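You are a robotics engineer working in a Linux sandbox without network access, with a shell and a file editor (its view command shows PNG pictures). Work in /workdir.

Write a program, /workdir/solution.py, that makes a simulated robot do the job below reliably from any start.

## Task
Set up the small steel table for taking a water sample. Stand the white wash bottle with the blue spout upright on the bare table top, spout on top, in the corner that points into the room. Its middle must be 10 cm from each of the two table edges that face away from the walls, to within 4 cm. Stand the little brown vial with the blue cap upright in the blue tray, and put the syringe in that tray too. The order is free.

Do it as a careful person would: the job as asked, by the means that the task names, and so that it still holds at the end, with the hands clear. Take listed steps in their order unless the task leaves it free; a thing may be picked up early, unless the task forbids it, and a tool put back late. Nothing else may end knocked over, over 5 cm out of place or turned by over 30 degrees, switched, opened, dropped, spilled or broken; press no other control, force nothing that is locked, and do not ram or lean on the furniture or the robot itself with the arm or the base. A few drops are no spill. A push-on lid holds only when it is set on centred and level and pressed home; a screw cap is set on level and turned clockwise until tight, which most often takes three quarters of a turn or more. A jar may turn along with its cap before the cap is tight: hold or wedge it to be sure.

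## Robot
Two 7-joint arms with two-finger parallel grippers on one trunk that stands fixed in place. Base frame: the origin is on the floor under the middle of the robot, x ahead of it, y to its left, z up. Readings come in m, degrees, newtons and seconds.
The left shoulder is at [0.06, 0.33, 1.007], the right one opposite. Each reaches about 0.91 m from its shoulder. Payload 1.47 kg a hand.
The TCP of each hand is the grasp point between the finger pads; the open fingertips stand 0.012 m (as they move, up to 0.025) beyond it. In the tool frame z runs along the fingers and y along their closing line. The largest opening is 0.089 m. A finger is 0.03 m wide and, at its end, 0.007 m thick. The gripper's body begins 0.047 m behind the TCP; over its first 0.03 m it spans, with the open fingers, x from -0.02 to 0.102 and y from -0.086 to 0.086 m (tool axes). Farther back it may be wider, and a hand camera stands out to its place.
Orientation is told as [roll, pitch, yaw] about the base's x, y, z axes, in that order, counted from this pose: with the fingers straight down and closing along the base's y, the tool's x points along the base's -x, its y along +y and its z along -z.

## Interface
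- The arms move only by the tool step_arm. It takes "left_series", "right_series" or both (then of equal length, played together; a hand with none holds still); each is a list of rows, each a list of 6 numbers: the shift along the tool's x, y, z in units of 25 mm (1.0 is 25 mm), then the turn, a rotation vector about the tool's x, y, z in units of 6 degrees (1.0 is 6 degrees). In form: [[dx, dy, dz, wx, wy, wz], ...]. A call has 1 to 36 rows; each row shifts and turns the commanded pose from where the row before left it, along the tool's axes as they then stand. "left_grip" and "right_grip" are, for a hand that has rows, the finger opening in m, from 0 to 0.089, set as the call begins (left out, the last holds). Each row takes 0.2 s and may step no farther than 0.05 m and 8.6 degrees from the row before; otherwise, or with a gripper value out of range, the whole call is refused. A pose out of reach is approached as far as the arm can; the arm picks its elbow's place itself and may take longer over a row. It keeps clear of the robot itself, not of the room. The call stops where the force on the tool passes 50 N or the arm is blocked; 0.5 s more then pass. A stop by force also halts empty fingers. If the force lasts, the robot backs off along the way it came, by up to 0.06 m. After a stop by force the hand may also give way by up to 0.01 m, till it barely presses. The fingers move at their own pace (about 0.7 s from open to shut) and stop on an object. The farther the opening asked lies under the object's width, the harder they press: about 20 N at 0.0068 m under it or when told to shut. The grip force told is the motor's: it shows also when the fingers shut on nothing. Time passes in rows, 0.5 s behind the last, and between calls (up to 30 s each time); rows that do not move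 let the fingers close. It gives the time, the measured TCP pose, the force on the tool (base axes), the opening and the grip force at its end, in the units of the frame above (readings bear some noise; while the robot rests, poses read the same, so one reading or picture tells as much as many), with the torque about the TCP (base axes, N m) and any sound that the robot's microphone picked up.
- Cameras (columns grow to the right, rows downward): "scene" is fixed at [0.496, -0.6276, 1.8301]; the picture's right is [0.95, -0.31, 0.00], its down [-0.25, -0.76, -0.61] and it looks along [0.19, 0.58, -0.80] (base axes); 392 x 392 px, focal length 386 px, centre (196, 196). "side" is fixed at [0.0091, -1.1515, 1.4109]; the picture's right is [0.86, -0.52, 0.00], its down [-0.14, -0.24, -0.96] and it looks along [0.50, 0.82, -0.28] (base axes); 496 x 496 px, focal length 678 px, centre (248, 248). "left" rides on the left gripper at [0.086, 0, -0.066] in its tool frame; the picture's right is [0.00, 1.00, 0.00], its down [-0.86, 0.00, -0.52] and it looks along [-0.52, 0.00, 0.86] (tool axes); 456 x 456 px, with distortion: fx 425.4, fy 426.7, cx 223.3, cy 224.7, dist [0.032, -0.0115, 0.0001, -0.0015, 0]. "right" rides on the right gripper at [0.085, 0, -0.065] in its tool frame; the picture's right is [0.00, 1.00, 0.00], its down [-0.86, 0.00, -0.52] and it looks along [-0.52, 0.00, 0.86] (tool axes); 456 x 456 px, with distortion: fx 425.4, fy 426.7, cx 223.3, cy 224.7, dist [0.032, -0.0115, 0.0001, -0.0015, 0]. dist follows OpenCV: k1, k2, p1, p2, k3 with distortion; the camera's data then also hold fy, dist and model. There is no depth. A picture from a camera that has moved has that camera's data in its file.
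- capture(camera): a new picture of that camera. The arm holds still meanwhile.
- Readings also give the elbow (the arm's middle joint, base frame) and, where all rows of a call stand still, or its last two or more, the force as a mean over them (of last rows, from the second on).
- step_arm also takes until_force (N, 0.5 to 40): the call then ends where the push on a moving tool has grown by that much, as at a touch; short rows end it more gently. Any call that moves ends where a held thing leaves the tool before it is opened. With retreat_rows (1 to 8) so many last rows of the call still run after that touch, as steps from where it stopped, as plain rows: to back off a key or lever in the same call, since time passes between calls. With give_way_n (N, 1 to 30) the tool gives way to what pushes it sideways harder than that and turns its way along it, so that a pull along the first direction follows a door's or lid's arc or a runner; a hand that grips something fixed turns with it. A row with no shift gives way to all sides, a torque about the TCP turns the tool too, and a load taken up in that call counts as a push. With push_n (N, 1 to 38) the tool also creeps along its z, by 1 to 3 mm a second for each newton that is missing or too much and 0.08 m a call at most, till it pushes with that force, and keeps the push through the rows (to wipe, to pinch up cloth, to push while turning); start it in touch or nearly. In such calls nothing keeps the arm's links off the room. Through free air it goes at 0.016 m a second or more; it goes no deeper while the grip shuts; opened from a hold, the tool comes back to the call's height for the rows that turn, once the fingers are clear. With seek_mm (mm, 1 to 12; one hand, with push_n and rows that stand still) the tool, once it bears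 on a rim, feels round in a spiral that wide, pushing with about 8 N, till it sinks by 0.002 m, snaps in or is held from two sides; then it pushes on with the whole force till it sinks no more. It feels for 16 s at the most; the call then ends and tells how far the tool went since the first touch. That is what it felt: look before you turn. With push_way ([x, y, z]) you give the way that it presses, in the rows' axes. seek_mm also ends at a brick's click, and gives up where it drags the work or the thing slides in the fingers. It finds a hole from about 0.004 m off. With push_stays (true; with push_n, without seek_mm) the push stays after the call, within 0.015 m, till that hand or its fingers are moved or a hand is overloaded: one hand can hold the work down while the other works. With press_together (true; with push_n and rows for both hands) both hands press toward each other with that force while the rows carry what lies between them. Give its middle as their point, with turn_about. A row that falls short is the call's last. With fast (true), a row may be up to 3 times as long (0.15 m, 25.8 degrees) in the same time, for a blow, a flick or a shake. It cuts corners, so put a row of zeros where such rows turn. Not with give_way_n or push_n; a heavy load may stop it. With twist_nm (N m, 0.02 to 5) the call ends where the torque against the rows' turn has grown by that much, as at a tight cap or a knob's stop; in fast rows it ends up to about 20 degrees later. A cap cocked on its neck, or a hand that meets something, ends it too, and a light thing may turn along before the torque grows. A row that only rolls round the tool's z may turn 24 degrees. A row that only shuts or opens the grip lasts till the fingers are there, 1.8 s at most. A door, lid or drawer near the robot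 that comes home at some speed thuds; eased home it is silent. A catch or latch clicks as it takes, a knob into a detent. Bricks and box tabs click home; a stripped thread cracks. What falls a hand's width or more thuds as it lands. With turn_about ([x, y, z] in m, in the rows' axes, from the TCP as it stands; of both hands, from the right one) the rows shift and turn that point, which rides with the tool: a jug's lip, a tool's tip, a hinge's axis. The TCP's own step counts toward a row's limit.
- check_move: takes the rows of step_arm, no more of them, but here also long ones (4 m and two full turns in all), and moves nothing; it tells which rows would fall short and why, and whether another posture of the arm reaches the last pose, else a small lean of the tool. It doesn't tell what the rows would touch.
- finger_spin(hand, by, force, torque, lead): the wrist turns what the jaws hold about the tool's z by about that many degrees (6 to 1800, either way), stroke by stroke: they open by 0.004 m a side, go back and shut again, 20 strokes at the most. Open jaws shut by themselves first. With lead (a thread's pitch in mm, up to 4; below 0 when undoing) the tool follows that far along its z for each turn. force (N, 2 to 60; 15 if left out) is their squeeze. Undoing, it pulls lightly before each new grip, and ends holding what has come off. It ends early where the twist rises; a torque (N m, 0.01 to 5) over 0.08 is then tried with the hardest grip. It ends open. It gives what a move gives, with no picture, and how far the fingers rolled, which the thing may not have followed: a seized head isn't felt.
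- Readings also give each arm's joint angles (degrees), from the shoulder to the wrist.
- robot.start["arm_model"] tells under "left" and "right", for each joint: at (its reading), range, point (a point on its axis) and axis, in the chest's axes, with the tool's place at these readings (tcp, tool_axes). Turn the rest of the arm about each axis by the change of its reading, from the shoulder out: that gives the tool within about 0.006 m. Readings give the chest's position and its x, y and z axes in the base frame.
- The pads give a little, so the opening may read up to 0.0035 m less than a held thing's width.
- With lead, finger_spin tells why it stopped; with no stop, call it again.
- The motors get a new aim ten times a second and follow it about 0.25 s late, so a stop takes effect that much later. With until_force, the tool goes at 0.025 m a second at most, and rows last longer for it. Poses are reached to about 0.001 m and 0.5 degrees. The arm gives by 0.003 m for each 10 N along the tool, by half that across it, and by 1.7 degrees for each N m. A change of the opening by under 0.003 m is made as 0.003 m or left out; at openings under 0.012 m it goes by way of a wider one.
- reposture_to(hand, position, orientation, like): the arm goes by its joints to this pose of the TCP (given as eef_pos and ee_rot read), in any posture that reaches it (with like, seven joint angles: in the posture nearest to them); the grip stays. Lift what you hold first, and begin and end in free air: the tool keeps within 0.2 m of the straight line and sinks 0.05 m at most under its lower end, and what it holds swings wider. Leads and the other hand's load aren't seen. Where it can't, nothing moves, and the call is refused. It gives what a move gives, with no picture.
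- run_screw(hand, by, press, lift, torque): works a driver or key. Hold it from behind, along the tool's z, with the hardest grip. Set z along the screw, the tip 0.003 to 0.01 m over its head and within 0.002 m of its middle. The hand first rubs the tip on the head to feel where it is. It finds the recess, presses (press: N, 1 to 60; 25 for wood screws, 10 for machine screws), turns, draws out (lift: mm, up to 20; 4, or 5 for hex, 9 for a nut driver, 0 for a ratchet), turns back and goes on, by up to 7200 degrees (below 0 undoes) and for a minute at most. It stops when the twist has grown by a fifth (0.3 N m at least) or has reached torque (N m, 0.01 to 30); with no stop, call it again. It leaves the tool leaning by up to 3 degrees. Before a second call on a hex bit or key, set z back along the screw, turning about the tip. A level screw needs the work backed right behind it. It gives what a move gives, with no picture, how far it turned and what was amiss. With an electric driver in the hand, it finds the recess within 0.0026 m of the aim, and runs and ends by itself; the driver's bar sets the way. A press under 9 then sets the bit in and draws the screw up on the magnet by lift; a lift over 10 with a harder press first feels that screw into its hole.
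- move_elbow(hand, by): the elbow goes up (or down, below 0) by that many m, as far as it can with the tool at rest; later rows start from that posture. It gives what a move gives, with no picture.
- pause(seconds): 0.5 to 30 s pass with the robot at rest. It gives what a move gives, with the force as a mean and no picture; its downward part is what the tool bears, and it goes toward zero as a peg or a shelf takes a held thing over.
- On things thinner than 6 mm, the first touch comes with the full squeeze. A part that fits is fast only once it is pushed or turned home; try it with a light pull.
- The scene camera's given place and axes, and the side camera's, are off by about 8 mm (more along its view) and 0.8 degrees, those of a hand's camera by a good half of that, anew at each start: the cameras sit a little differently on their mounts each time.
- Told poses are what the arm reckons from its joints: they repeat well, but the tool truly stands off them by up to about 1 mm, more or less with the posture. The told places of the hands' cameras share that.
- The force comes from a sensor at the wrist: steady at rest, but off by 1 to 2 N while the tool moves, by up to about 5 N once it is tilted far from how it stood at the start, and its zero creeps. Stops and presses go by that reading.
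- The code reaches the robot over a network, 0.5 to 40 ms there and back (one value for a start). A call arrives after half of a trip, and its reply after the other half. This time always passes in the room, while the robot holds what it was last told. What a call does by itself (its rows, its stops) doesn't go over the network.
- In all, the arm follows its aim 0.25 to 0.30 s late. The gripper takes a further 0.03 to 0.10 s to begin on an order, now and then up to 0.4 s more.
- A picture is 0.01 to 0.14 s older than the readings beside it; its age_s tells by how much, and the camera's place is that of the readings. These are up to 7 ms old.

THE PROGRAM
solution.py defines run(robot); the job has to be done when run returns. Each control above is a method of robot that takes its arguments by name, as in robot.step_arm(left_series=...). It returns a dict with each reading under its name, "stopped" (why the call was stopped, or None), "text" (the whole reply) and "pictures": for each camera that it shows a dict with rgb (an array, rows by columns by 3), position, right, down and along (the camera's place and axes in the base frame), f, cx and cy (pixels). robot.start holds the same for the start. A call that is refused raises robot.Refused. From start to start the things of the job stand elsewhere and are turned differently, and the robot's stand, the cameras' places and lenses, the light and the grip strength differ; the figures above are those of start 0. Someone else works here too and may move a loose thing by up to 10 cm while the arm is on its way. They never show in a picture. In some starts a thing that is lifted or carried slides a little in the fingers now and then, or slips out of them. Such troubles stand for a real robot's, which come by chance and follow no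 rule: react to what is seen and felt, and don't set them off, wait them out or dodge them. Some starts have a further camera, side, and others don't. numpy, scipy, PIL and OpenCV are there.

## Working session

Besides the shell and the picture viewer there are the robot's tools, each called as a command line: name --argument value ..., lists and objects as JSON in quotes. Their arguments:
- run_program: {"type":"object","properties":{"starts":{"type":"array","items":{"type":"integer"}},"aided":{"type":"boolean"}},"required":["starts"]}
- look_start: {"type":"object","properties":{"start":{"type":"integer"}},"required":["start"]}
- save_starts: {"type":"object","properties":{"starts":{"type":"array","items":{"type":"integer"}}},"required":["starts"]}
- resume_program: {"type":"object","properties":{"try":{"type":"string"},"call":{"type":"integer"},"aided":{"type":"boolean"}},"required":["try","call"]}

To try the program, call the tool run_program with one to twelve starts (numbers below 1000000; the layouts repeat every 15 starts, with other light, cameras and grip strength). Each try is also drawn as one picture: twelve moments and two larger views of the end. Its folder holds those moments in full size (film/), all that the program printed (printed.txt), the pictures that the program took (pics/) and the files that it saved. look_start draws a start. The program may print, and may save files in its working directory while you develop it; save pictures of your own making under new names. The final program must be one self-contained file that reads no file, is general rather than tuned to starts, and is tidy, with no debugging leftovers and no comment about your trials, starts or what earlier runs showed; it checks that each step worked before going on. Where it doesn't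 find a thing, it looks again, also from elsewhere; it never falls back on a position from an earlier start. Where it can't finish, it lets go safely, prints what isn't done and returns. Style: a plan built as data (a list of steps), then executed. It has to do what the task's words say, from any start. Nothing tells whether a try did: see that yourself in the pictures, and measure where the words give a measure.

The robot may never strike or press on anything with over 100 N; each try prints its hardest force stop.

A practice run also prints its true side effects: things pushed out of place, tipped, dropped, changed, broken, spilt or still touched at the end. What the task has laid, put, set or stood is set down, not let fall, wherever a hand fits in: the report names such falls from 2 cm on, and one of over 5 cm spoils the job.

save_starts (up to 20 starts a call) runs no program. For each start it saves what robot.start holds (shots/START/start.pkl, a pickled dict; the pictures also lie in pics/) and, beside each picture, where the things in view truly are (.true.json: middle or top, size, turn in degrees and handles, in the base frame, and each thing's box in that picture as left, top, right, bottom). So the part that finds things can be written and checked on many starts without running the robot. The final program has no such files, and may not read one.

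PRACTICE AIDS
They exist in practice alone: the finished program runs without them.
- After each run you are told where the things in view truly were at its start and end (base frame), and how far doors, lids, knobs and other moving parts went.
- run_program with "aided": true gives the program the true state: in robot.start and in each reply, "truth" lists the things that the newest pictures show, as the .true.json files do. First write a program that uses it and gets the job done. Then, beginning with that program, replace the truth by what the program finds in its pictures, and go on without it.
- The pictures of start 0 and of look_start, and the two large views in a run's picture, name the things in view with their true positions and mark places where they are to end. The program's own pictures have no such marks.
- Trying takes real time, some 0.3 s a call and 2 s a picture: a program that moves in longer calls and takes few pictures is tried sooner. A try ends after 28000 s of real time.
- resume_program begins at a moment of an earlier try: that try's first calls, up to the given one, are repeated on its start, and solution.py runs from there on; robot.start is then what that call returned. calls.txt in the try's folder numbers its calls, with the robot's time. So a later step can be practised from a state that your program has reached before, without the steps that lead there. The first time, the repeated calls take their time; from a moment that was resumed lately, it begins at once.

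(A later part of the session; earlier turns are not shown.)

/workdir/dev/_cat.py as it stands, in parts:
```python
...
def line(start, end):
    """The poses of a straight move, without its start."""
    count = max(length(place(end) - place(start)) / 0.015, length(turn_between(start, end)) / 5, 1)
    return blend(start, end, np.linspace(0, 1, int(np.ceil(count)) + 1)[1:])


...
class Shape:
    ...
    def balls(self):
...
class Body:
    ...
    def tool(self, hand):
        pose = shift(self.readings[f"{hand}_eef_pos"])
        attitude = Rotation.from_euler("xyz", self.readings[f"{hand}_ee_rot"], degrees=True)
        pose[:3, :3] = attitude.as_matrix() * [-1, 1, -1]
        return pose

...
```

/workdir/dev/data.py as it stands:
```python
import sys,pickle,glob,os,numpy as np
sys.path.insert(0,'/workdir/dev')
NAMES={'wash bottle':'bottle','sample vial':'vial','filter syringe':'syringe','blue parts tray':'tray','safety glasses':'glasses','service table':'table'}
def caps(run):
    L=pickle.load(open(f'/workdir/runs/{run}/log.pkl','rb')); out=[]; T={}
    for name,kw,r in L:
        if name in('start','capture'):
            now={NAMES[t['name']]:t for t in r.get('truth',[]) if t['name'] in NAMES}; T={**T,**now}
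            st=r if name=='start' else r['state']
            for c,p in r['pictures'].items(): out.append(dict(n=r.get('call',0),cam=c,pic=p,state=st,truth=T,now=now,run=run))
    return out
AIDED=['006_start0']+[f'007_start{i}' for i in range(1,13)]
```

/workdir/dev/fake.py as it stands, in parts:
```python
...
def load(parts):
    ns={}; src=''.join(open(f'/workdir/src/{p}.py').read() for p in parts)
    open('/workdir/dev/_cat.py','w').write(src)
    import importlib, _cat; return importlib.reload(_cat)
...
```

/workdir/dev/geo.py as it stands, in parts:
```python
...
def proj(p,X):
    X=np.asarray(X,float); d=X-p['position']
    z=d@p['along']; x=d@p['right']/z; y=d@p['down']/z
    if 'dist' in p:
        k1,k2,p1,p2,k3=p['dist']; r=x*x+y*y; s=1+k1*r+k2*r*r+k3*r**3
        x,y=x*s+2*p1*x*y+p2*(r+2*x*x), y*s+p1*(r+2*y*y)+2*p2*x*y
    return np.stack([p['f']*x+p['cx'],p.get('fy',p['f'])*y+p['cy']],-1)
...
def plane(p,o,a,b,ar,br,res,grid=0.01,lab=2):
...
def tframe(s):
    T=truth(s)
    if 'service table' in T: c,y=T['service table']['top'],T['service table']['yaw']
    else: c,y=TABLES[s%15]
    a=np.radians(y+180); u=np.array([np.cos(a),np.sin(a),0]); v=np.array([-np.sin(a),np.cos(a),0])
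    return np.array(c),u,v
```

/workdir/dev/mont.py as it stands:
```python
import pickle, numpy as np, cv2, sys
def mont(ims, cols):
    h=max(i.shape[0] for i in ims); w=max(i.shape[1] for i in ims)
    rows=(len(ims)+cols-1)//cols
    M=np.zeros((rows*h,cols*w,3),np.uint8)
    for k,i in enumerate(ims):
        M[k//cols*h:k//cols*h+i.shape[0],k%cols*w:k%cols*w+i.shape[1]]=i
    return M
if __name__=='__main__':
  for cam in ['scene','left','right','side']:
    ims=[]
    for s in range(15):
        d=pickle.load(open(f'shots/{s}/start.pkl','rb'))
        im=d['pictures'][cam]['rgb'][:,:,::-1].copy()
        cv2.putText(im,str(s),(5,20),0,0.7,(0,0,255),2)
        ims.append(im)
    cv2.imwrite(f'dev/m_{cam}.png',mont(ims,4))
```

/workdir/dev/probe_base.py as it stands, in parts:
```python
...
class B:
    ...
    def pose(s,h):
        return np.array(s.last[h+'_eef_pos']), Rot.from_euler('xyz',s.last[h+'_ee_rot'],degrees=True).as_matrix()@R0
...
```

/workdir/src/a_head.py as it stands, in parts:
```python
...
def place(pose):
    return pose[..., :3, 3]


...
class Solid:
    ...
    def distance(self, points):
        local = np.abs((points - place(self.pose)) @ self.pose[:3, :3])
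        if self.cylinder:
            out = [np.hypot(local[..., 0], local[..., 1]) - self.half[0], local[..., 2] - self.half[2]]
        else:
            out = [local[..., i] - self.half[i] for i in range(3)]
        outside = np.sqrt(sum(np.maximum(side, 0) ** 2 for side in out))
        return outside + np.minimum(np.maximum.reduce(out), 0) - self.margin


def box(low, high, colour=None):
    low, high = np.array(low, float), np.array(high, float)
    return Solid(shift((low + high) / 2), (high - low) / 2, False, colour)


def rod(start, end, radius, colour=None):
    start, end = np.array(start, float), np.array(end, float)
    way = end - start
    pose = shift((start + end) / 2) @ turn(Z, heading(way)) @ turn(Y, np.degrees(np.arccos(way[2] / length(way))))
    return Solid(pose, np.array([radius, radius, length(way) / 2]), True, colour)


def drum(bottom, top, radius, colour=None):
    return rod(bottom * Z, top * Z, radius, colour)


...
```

View /workdir/dev/v.png

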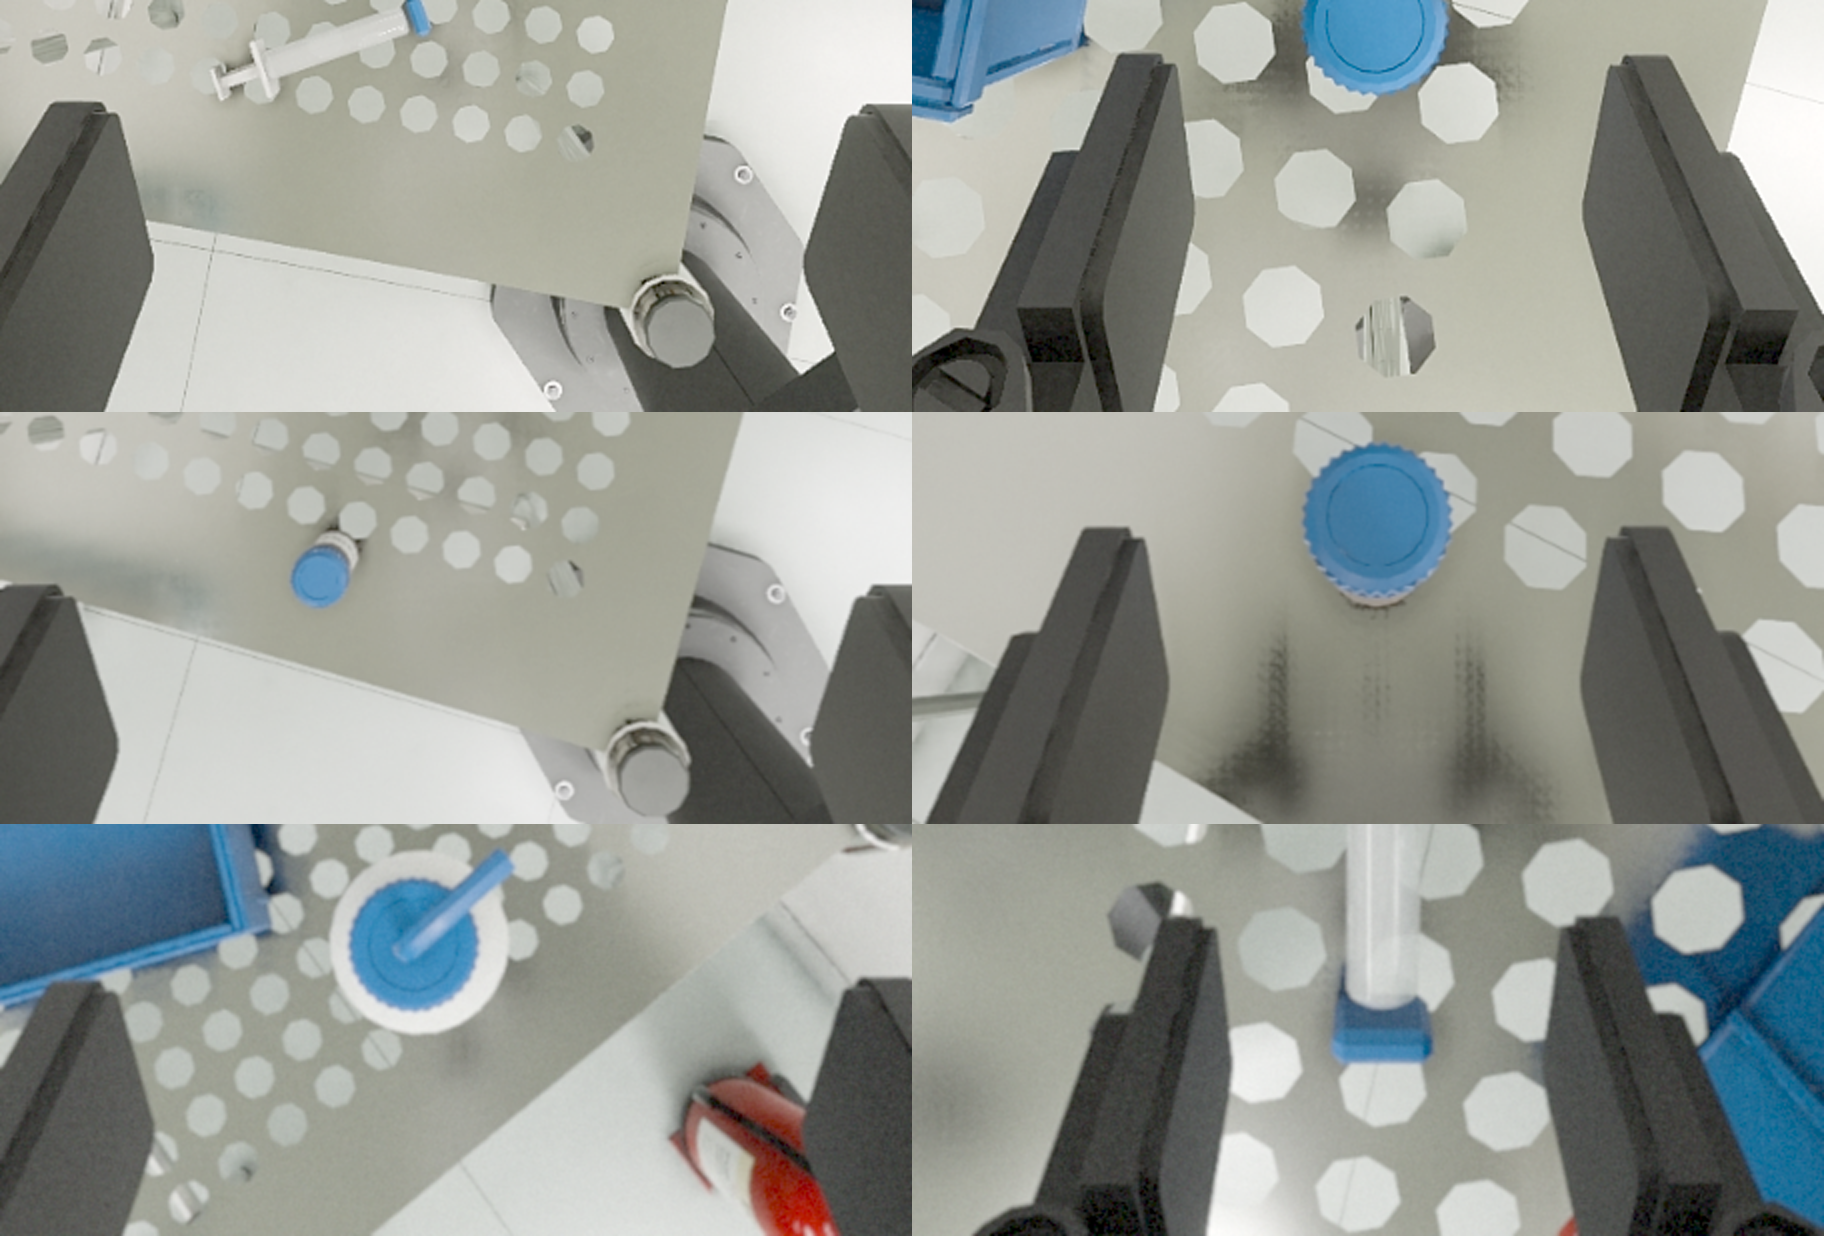

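```bash
cd /workdir/dev && cat > calib.py <<'EOF'
"""dev only: true camera mounts from the hole lattice with the true table pose"""
from data import *; import geo,cv2
from scipy.optimize import least_squares
from scipy.spatial.transform import Rotation as Rot
np.set_printoptions(precision=4,suppress=True,linewidth=200)
def corrected(p,x):
    R=np.stack([p['right'],p['down'],p['along']],1); q=dict(p)
    q['position']=p['position']+R@x[:3]; R=R@Rot.from_rotvec(x[3:]).as_matrix()
    q['right'],q['down'],q['along']=R.T; return q
def holes(p):
    g=cv2.GaussianBlur(cv2.cvtColor(p['rgb'],cv2.COLOR_RGB2GRAY),(0,0),0.8); out=[]
    for t in range(50,230,8):
        cs,_=cv2.findContours((g>t).astype(np.uint8),cv2.RETR_LIST,cv2.CHAIN_APPROX_NONE)
        for c in cs:
            if len(c)<14: continue
            A=cv2.contourArea(c); (u,v),(a,b),_=cv2.fitEllipse(c)
            if A>15 and abs(A/(np.pi*a*b/4)-1)<0.03 and cv2.contourArea(cv2.convexHull(c))<1.12*A:
                X=geo.onz(p,c[:,0].astype(float),0.85); r=np.linalg.norm(X-X.mean(0),axis=1)
                if 0.0075<r.mean()<0.0115 and r.std()<0.0008 and all(np.hypot(u-o[0],v-o[1])>4 for o in out): out.append((u,v))
    return np.array(out).reshape(-1,2)
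def lattice(c,u,v,L):
    return np.array([c+a*u+b*v for a in np.linspace(-L[0],L[0],18) for b in np.linspace(-L[1],L[1],15)])
if __name__=='__main__':
  res={}
  for run in AIDED:
    s=int(run.split('start')[1]); c,u,v=geo.tframe(s%15); C=caps(run)
    for h in('left','right','scene'):
        P=[k['pic'] for k in C if k['cam']==h]; H=[holes(p) for p in P]; P,H=zip(*[(p,x) for p,x in zip(P,H) if len(x)>5])
        def f(x):
            G=lattice(c,u,v,x[6:8]); r=[]
            for p,uv in zip(P,H):
                X=geo.onz(corrected(p,x[:6]),uv,0.85); d=X[:,None]-G; r.append(d[np.arange(len(X)),(d**2).sum(-1).argmin(1),:2].ravel()/np.sqrt(max(len(uv)/30,1)))
            return np.r_[np.concatenate(r),x[:3]*0.05,x[3:6]*0.03,(x[6:]-[0.2655,0.2125])*(0.01 if h!='scene' else 10)]
        best=None
        for k,t in enumerate([(0,0),(0.008,0),(-0.008,0),(0,0.008),(0,-0.008)]):
            o=least_squares(f,np.r_[t,0,0,0,0,0.2655,0.2125],loss='soft_l1',f_scale=0.001,x_scale=0.01,max_nfev=25)
            if best is None or o.cost<best.cost: best=o
            if np.median(abs(o.fun))<0.0005: break
        res[run,h]=best.x[:6]; print(run,h,len(P),(best.x[:3]*1000).round(1),np.degrees(best.x[3:6]).round(2),best.x[6:],(np.median(abs(best.fun))*1000).round(2),flush=True)
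  pickle.dump(res,open('mounts.pkl','wb'))
EOF
OMP_NUM_THREADS=1 timeout 560 python3 calib.py
```

```text
006_start0 left 7 [-0.1  5.3 -2.8] [ 0.56 -0.27  0.16] [0.2658 0.2103] 0.49Traceback (most recent call last):
  File "/workdir/dev/calib.py", line 28, in <module>
    P=[k['pic'] for k in C if k['cam']==h]; H=[holes(p) for p in P]; P,H=zip(*[(p,x) for p,x in zip(P,H) if len(x)>5])
                                               ~~~~~^^^
  File "/workdir/dev/calib.py", line 17, in holes
    if A>15 and abs(A/(np.pi*a*b/4)-1)<0.03 and cv2.contourArea(cv2.convexHull(c))<1.12*A:
                    ~^^~~~~~~~~~~~~
ZeroDivisionError: float division by zero
```

```bash
cd /workdir/dev && sed -i 's/if A>15 and abs/if A>15 and a*b>0 and abs/; s/0.2655,0.2125/0.2658,0.2103/g' calib.py && OMP_NUM_THREADS=1 timeout 570 python3 calib.py
```

```text
006_start0 left 7 [-0.1  5.3 -2.8] [ 0.56 -0.27  0.16] [0.2658 0.2103] 0.49
006_start0 right 13 [ -3.9  -2.1 -14.3] [-0.18  0.14  0.14] [0.2647 0.2102] 0.22
006_start0 scene 1 [ -6.  -19.2  34.9] [ 4.12 -3.04  1.32] [0.2658 0.2103] 0.32
007_start1 left 6 [-0.6 -3.1  5.8] [ 0.13 -0.5   0.15] [0.2649 0.21  ] 0.19
007_start1 right 3 [-7.6  4.6  1.6] [ 1.09  0.41 -0.33] [0.2629 0.2097] 0.4Traceback (most recent call last):
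  File "/workdir/dev/calib.py", line 28, in <module>
    P=[k['pic'] for k in C if k['cam']==h]; H=[holes(p) for p in P]; P,H=zip(*[(p,x) for p,x in zip(P,H) if len(x)>5])
                                                                     ^^^
ValueError: not enough values to unpack (expected 2, got 0)
```

```bash
cd /workdir/dev && sed -i "s/for h in('left','right','scene'):/for h in('left','right'):/; s/0.2658,0.2103/0.265,0.210/g; s/(0.01 if h!='scene' else 10)/3/" calib.py && OMP_NUM_THREADS=1 timeout 570 python3 calib.py
```

```text
006_start0 left 7 [-0.2  5.1 -2.7] [ 0.54 -0.26  0.15] [0.2657 0.2102] 0.49
006_start0 right 13 [ -3.9  -2.1 -14.3] [-0.18  0.14  0.13] [0.2647 0.2102] 0.22
007_start1 left 6 [-0.7 -3.1  5.8] [ 0.13 -0.5   0.15] [0.265 0.21 ] 0.18
007_start1 right 3 [-6.2  3.8  1.3] [ 1.02  0.28 -0.3 ] [0.2637 0.2098] 0.44
007_start2 left 6 [-0.1  3.8  1.8] [0.28 0.18 0.6 ] [0.2653 0.2105] 0.31
007_start2 right 20 [-0.1 -5.5 -1.1] [-0.32 -0.71  0.5 ] [0.2644 0.2108] 0.4
007_start3 left 10 [-4.8 -4.5 -8.4] [ 0.   -0.24 -0.49] [0.265  0.2105] 0.4
007_start3 right 8 [-8.3 -4.  13.3] [-0.79  0.21  0.12] [0.2648 0.2101] 0.6
007_start4 left 7 [-4.2  2.  -0.4] [ 0.25 -0.1  -0.74] [0.2646 0.2099] 0.4
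007_start4 right 12 [-4.1  7.7 -2. ] [-0.21  0.38 -0.28] [0.2649 0.2099] 0.34
007_start5 left 10 [-5.4  7.7  4.5] [-0.12  0.63 -0.25] [0.2636 0.2097] 0.24
007_start5 right 6 [-6.5 -1.7 -1.5] [ 0.35  0.79 -0.21] [0.264 0.21 ] 0.32
007_start6 left 6 [ 5.7 -1.5 -5.3] [ 0.13 -0.25 -0.56] [0.2646 0.2102] 0.36
007_start6 right 13 [ 2.5 -4.  -4.3] [-0.57 -0.35  0.28] [0.2651 0.2108] 0.52
007_start7 left 5 [ 3.8  0.4 -4.3] [ 0.19 -0.02 -0.34] [0.2638 0.2101] 0.39
007_start7 right 8 [-12.2  -4.4  -7.5] [-0.71  0.68  0.09] [0.2653 0.21  ] 0.43
007_start8 left 8 [ 3.3 -0.2 -2.4] [-0.55  0.2  -0.45] [0.2656 0.2105] 0.32
007_start8 right 3 [3.4 5.8 6.2] [-0.26 -0.63  0.46] [0.2627 0.2084] 0.29
007_start9 left 26 [1.9 0.6 6.3] [-0.13  0.06 -0.12] [0.264  0.2099] 0.23
007_start9 right 8 [-3.4 -1.5  0.6] [ 0.09 -0.25  0.  ] [0.2653 0.2101] 0.3
007_start10 left 9 [2.4 3.1 1.4] [-0.28 -0.28  0.57] [0.2641 0.2103] 0.28
007_start10 right 5 [-0.5  4.5 17.4] [-0.3  -0.73  0.51] [0.2639 0.209 ] 0.33
007_start11 left 13 [ 1.4  1.3 -1.4] [-0.38  0.    0.16] [0.2642 0.21  ] 0.34
007_start11 right 10 [ 3.5 -1.7 -1. ] [-0.25  0.69  0.1 ] [0.2648 0.2095] 0.29
007_start12 left 11 [ 1.8 -4.9  5.7] [ 0.18  0.12 -0.3 ] [0.2647 0.21  ] 0.2
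007_start12 right 7 [ 0.6  4.9 -5.6] [ 0.35  0.19 -0.21] [0.2647 0.2098] 0.43
```

```bash
cd /workdir/dev && cat > dbg.py <<'EOF'
from calib import *
from mont import mont
Mo=pickle.load(open('mounts.pkl','rb'))
tip=lambda w: np.sqrt(0.055 ** 2 - (w / 2 - 0.009) ** 2) - 0.030
acc={}
for run in AIDED:
    for k in caps(run):
        h=k['cam']
        if h not in('left','right'): continue
        w=k['state'][h+'_gripper_width']
        if k['state'][h+'_finger_force']>1 or w<0.04: continue
        key=0.089 if w>0.085 else 0.057 if abs(w-0.057)<0.002 else 0.046 if abs(w-0.046)<0.002 else None
        if key is None: continue
        p=corrected(k['pic'],Mo[run,h]); t,R=geo.tool(k['state'],h)
        # tool frame taken from the told camera and the nominal mount
        P=k['pic']; Rc=np.stack([P['right'],P['down'],P['along']],1); N=np.stack([[0,1,0],[-0.8560,0,-0.5170],[-0.5170,0,0.8560]],1)
        R=Rc@N.T; t=P['position']-R@[0.0862,0,-0.066]
        for sgn in(1,-1):
            o=t+R@[0,sgn*w/2,tip(w)]
            a=geo.plane(p,o,R[:,0],R[:,2],(-0.03,0.03),(-0.04,0.01),0.00012,0)
            b=geo.plane(p,o+R[:,0]*0.015,sgn*R[:,1],R[:,2],(-0.01,0.02),(-0.04,0.01),0.00012,0)
            acc.setdefault(key,[]).append(np.hstack([a,b]).astype(np.float32))
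ims=[]
for key,v in acc.items():
    im=np.median(v,0); im=(255*(im/255)**0.6).astype(np.uint8); ov=im.copy()
    for x in np.arange(-0.03,0.03,0.005): cv2.line(ov,(int((x+0.03)/0.00012),0),(int((x+0.03)/0.00012),500),(0,0,255) if abs(x)<1e-6 else (0,255,255),1)
    for x in np.arange(-0.01,0.02,0.005): cv2.line(ov,(500+int((x+0.01)/0.00012),0),(500+int((x+0.01)/0.00012),500),(0,0,255) if abs(x)<1e-6 else (0,255,255),1)
    for z in np.arange(-0.04,0.01,0.005): cv2.line(ov,(0,int((0.01-z)/0.00012)),(800,int((0.01-z)/0.00012)),(0,0,255) if abs(z)<1e-6 else (0,255,255),1)
    ims.append(cv2.addWeighted(im,0.7,ov,0.3,0)); print(key,len(v))
cv2.imwrite('v.png',mont(ims,2))
EOF
python3 dbg.py
```

```text
0.089 156
0.046 104
0.057 100
```

View /workdir/dev/v.png

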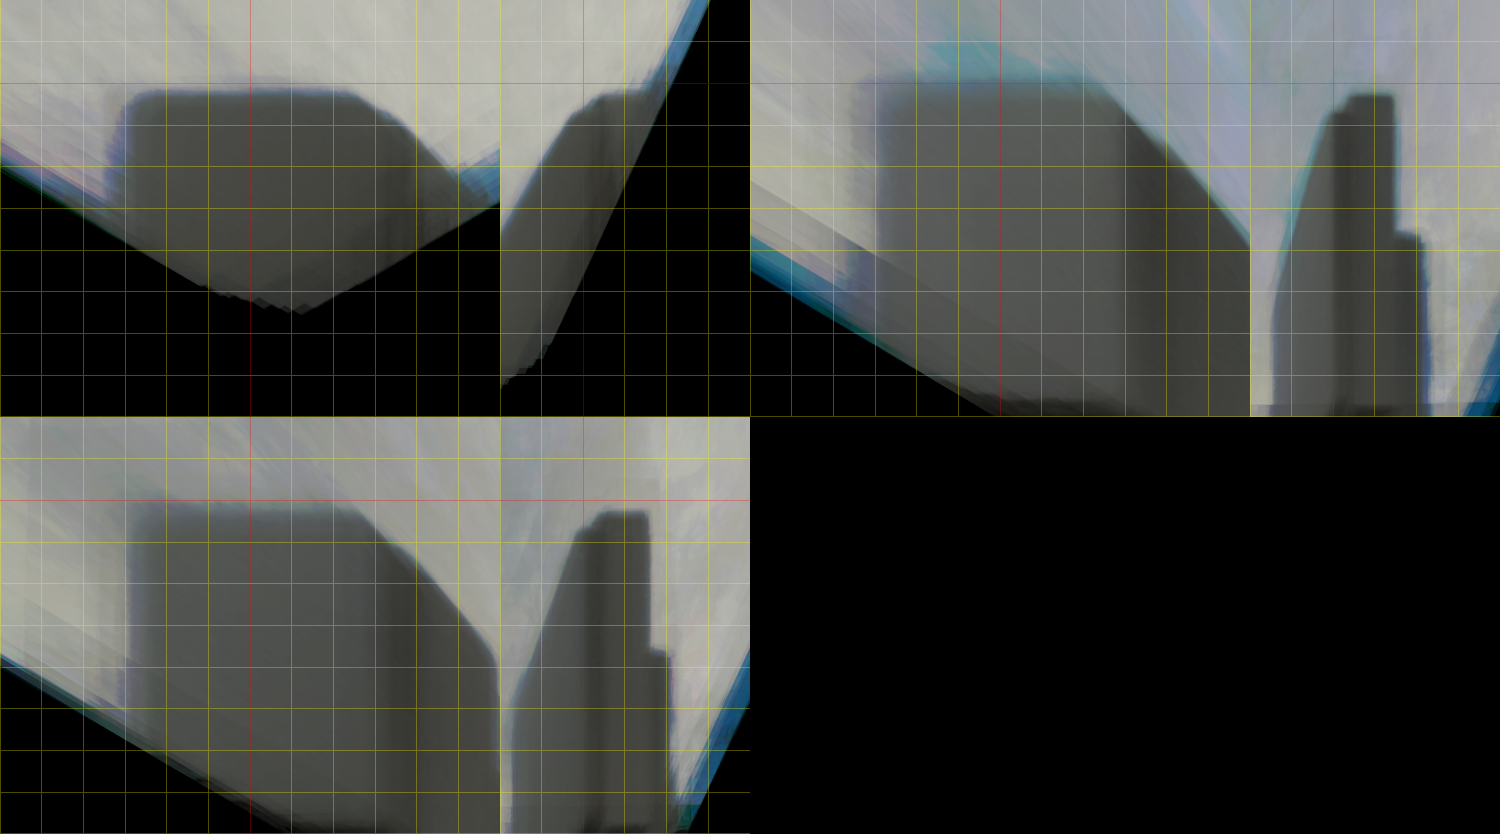

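```bash
cd /workdir/dev && cat > dbg.py <<'EOF'
from calib import *
from mont import mont
Mo=pickle.load(open('mounts.pkl','rb'))
G=[];Gs=[];Po=[];Ps=[]
for run in AIDED:
    s=int(run.split('start')[1]); c,u,v=geo.tframe(s%15); C=caps(run); gl=C[-1]['truth'].get('glasses')
    for k in C:
        h=k['cam']
        if h not in('left','right') or k['n']>30: continue
        p=corrected(k['pic'],Mo[run,h]); g=np.array(gl['centre']); 
        uv=geo.proj(p,g)
        if (uv>110).all() and (uv<[350,250]).all() and (g-p['position'])@p['along']>0:
            if len(G)<6 and (not G or last!=run):
                last=run; G.append(geo.plane(p,np.r_[g[:2],0.893],u,v,(-0.11,0.11),(-0.11,0.11),0.0005,0.01,5)); print(run,k['n'],(g-c)@u,(g-c)@v,gl['size'],(p['position']-g)@np.c_[u,v,[0,0,1]])
        for a,b in((-1,-1),(1,1),(1,-1),(-1,1)):
            o=c+a*0.35*u+b*0.28*v; uv=geo.proj(p,o)
            if (uv>30).all() and (uv<[420,290]).all() and len(Po)<6 and k['n']>0 and run not in Ps:
                Ps.append(run);Po.append(geo.plane(p,o+[0,0,0.02],a*u,b*v,(-0.044,0.044),(-0.044,0.044),0.0002,0.01,2)); print('post',run,a,b,(p['position']-o)@np.c_[a*u,b*v,[0,0,1]])
cv2.imwrite('v.png',mont(G[:4]+Po[:4],4))
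EOF
python3 dbg.py
```

```text
post 006_start0 1 1 [-0.3066 -0.3479  0.4297]
post 007_start1 1 1 [-0.2927 -0.3534  0.4151]
post 007_start2 1 1 [-0.2554 -0.2813  0.4557]
post 007_start3 -1 1 [-0.1803 -0.1337  0.4902]
007_start4 19 0.24465894629054535 0.2064751801064719 [0.153, 0.155, 0.049] [-0.1679 -0.2077  0.4295]
post 007_start4 1 1 [-0.2733 -0.2812  0.4515]
007_start5 19 0.24465894629054544 0.14424978336205577 [0.153, 0.155, 0.049] [-0.1863 -0.2151  0.3972]
post 007_start5 1 1 [-0.2916 -0.3508  0.4192]
007_start6 21 0.24536605307173198 0.1477853172679885 [0.153, 0.155, 0.049] [-0.151  -0.1507  0.4347]
007_start7 20 0.21142492757477765 0.10677312395916871 [0.153, 0.155, 0.049] [-0.1272 -0.1044  0.4386]
007_start8 20 0.2446589462905454 0.057982756057296934 [0.153, 0.155, 0.049] [-0.1619 -0.0586  0.4214]
007_start9 24 0.24499999999999997 0.15600000000000008 [0.153, 0.155, 0.049] [-0.0769 -0.0127  0.4581]
```

View /workdir/dev/v.png

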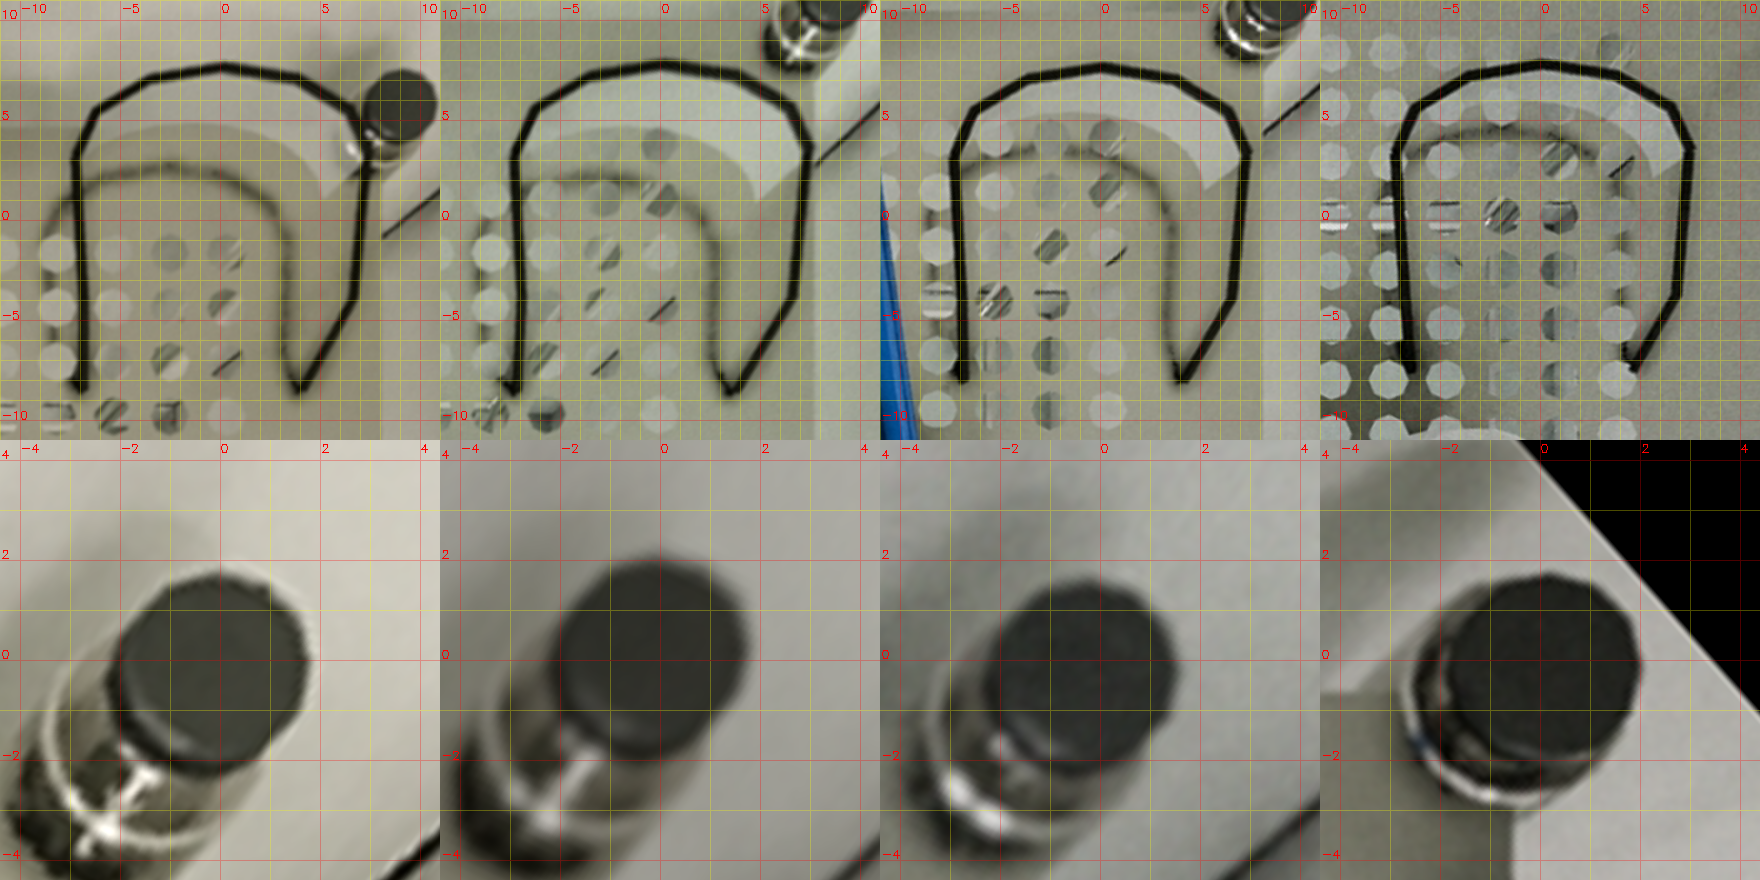

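```bash
cd /workdir
python3 - <<'EOF'
import re
p='/workdir/src/a_head.py'; s=open(p).read()
s=s.replace('''        return outside + np.minimum(np.maximum.reduce(out), 0) - self.margin
''','''        return outside + np.minimum(np.maximum.reduce(out), 0) - self.margin

    def hit(self, origins, rays):
        """How many times its own length each ray goes before it meets the solid; endless if it misses."""
        start, way = (origins - place(self.pose)) @ self.pose[:3, :3], rays @ self.pose[:3, :3] + 1e-12
        centre, reach = -start / way, np.abs(self.half / way)
        enter, leave = centre[..., 2] - reach[..., 2], centre[..., 2] + reach[..., 2]
        if self.cylinder:
            speed = np.hypot(way[..., 0], way[..., 1])
            nearest = -(start[..., 0] * way[..., 0] + start[..., 1] * way[..., 1]) / speed ** 2
            inside = self.half[0] ** 2 - ((start[..., 0] * way[..., 1] - start[..., 1] * way[..., 0]) / speed) ** 2
            sides = [(nearest, np.sign(inside) * np.sqrt(np.abs(inside)) / speed)]
        else:
            sides = [(centre[..., i], reach[..., i]) for i in (0, 1)]
        for mean, half in sides:
            enter, leave = np.maximum(enter, mean - half), np.minimum(leave, mean + half)
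        return np.where((enter < leave) & (leave > 0), enter, np.inf)
''')
open(p,'w').write(s)
EOF
cat > dev/dbg.py <<'EOF'
from calib import *
Mo=pickle.load(open('mounts.pkl','rb'))
S={}
for run in AIDED:
    s=int(run.split('start')[1]); c,u,v=geo.tframe(s%15); C=caps(run)
    for k in C:
        h=k['cam']
        if h not in('left','right') or k['state'][h+'_finger_force']>1: continue
        p=corrected(k['pic'],Mo[run,h]); im=cv2.GaussianBlur(p['rgb'].astype(np.float32),(0,0),0.7); ref=im.max(-1).mean(); T=k['now']
        def add(key,X,top=270):
            uv=geo.proj(p,X)
            if (np.array(X)-p['position'])@p['along']>0.05 and (uv>3).all() and uv[0]<452 and uv[1]<top:
                r,g,b=im[int(uv[1]+.5),int(uv[0]+.5)]; S.setdefault(key,[]).append([(b-r)/(b+r+20),max(r,g,b)/ref,max(r,g,b),(r+g+b)/3/ref])
        S.setdefault('ref',[]).append([0,ref,0,0])
        d=lambda t:np.array([np.cos(np.radians(t['yaw'])),np.sin(np.radians(t['yaw'])),0])
        if 'vial' in T:
            o=np.array(T['vial']['centre']); add('vialcap',o+[0,0,0.028]); e=p['position']-o
            if np.hypot(*e[:2])>0.5*e[2]: add('vialbody',o-[0,0,0.01]+0.012*np.r_[e[:2],0]/np.hypot(*e[:2]))
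        if 'syringe' in T: o=np.array(T['syringe']['centre']); add('filter',o-0.055*d(T['syringe'])+[0,0,0.005]); add('barrel',o+[0,0,0.004])
        if 'bottle' in T: o=np.array(T['bottle']['centre']); add('botcap',o+[0,0,0.052]); e=p['position']-o; add('botbody',o-[0,0,0.03]+0.035*np.r_[e[:2],0]/np.hypot(*e[:2]))
        if 'tray' in T:
            o=np.array(T['tray']['top']); a=d(T['tray']); b=np.cross([0,0,1],a)
            for i in(-1,1):
                for j in(-1,1): add('tray',o+i*0.11*a+j*0.06*b+[0,0,0.03]); add('trayrim',o+i*0.14*a+j*0.09*b+[0,0,0.06])
        if 'glasses' in T: add('glasses',np.array(T['glasses']['centre'])+0.077*v+[0,0,0.021])
        for a,b in((-1,-1),(1,1),(1,-1),(-1,1)): add('post',c+a*0.35*u+b*0.28*v+[0,0,0.02]); add('table',c+a*0.3*u+b*0.1*v)
        if abs(k['state'][h+'_gripper_width']-0.05)<0.01:
            t,R=geo.tool(k['state'],h); add('finger',t+R@[0,k['state'][h+'_gripper_width']/2,0.01],450)
for k,v in S.items():
    q=np.percentile(v,[1,10,50,90,99],axis=0); print(f'{k:9}{len(v):4} blue',q[:,0].round(2),'V/ref',q[:,1].round(2),'V',q[:,2].round())
EOF
cd dev && python3 dbg.py
```

```text
ref       257 blue [0. 0. 0. 0. 0.] V/ref [ 96.7  112.07 133.26 169.15 188.95] V [0. 0. 0. 0. 0.]
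post      115 blue [-0.08 -0.07 -0.03 -0.01  0.72] V/ref [0.29 0.34 0.43 0.53 1.31] V [ 35.  47.  64.  82. 186.]
filter     73 blue [0.06 0.38 0.54 0.62 0.69] V/ref [0.49 0.78 1.09 1.37 1.65] V [ 66. 103. 145. 180. 205.]
table     188 blue [-0.12 -0.1  -0.05 -0.03  0.32] V/ref [0.22 0.84 1.   1.23 1.37] V [ 26. 113. 150. 175. 190.]
vialcap    57 blue [-0.04  0.41  0.55  0.65  0.69] V/ref [0.93 1.07 1.24 1.51 1.72] V [123. 144. 164. 192. 214.]
botbody    21 blue [-0.05 -0.04 -0.02 -0.01  0.01] V/ref [1.19 1.32 1.47 1.59 1.64] V [129. 154. 193. 221. 230.]
tray      162 blue [-0.07  0.38  0.6   0.75  0.79] V/ref [0.33 0.41 0.55 0.81 1.29] V [ 42.  51.  74. 107. 180.]
trayrim   138 blue [-0.04  0.26  0.66  0.8   0.83] V/ref [0.18 0.29 0.51 0.95 1.36] V [ 23.  35.  69. 148. 196.]
glasses    30 blue [-0.22 -0.17 -0.1  -0.05  0.39] V/ref [0.13 0.14 0.2  0.25 1.15] V [ 18.  20.  27.  37. 138.]
barrel     76 blue [-0.05 -0.03 -0.01  0.01  0.03] V/ref [1.14 1.35 1.47 1.84 2.  ] V [159. 165. 195. 225. 232.]
finger    102 blue [-0.1  -0.07 -0.03  0.11  0.19] V/ref [0.14 0.23 0.34 0.45 1.04] V [ 16.  26.  42.  63. 133.]
botcap     18 blue [-0.05  0.29  0.64  0.8   0.82] V/ref [0.75 0.82 0.96 1.2  1.56] V [ 89. 104. 126. 169. 212.]
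vialbody   22 blue [-0.49 -0.46 -0.24  0.    0.55] V/ref [0.03 0.09 0.31 1.25 1.35] V [  4.  12.  39. 168. 196.]
```

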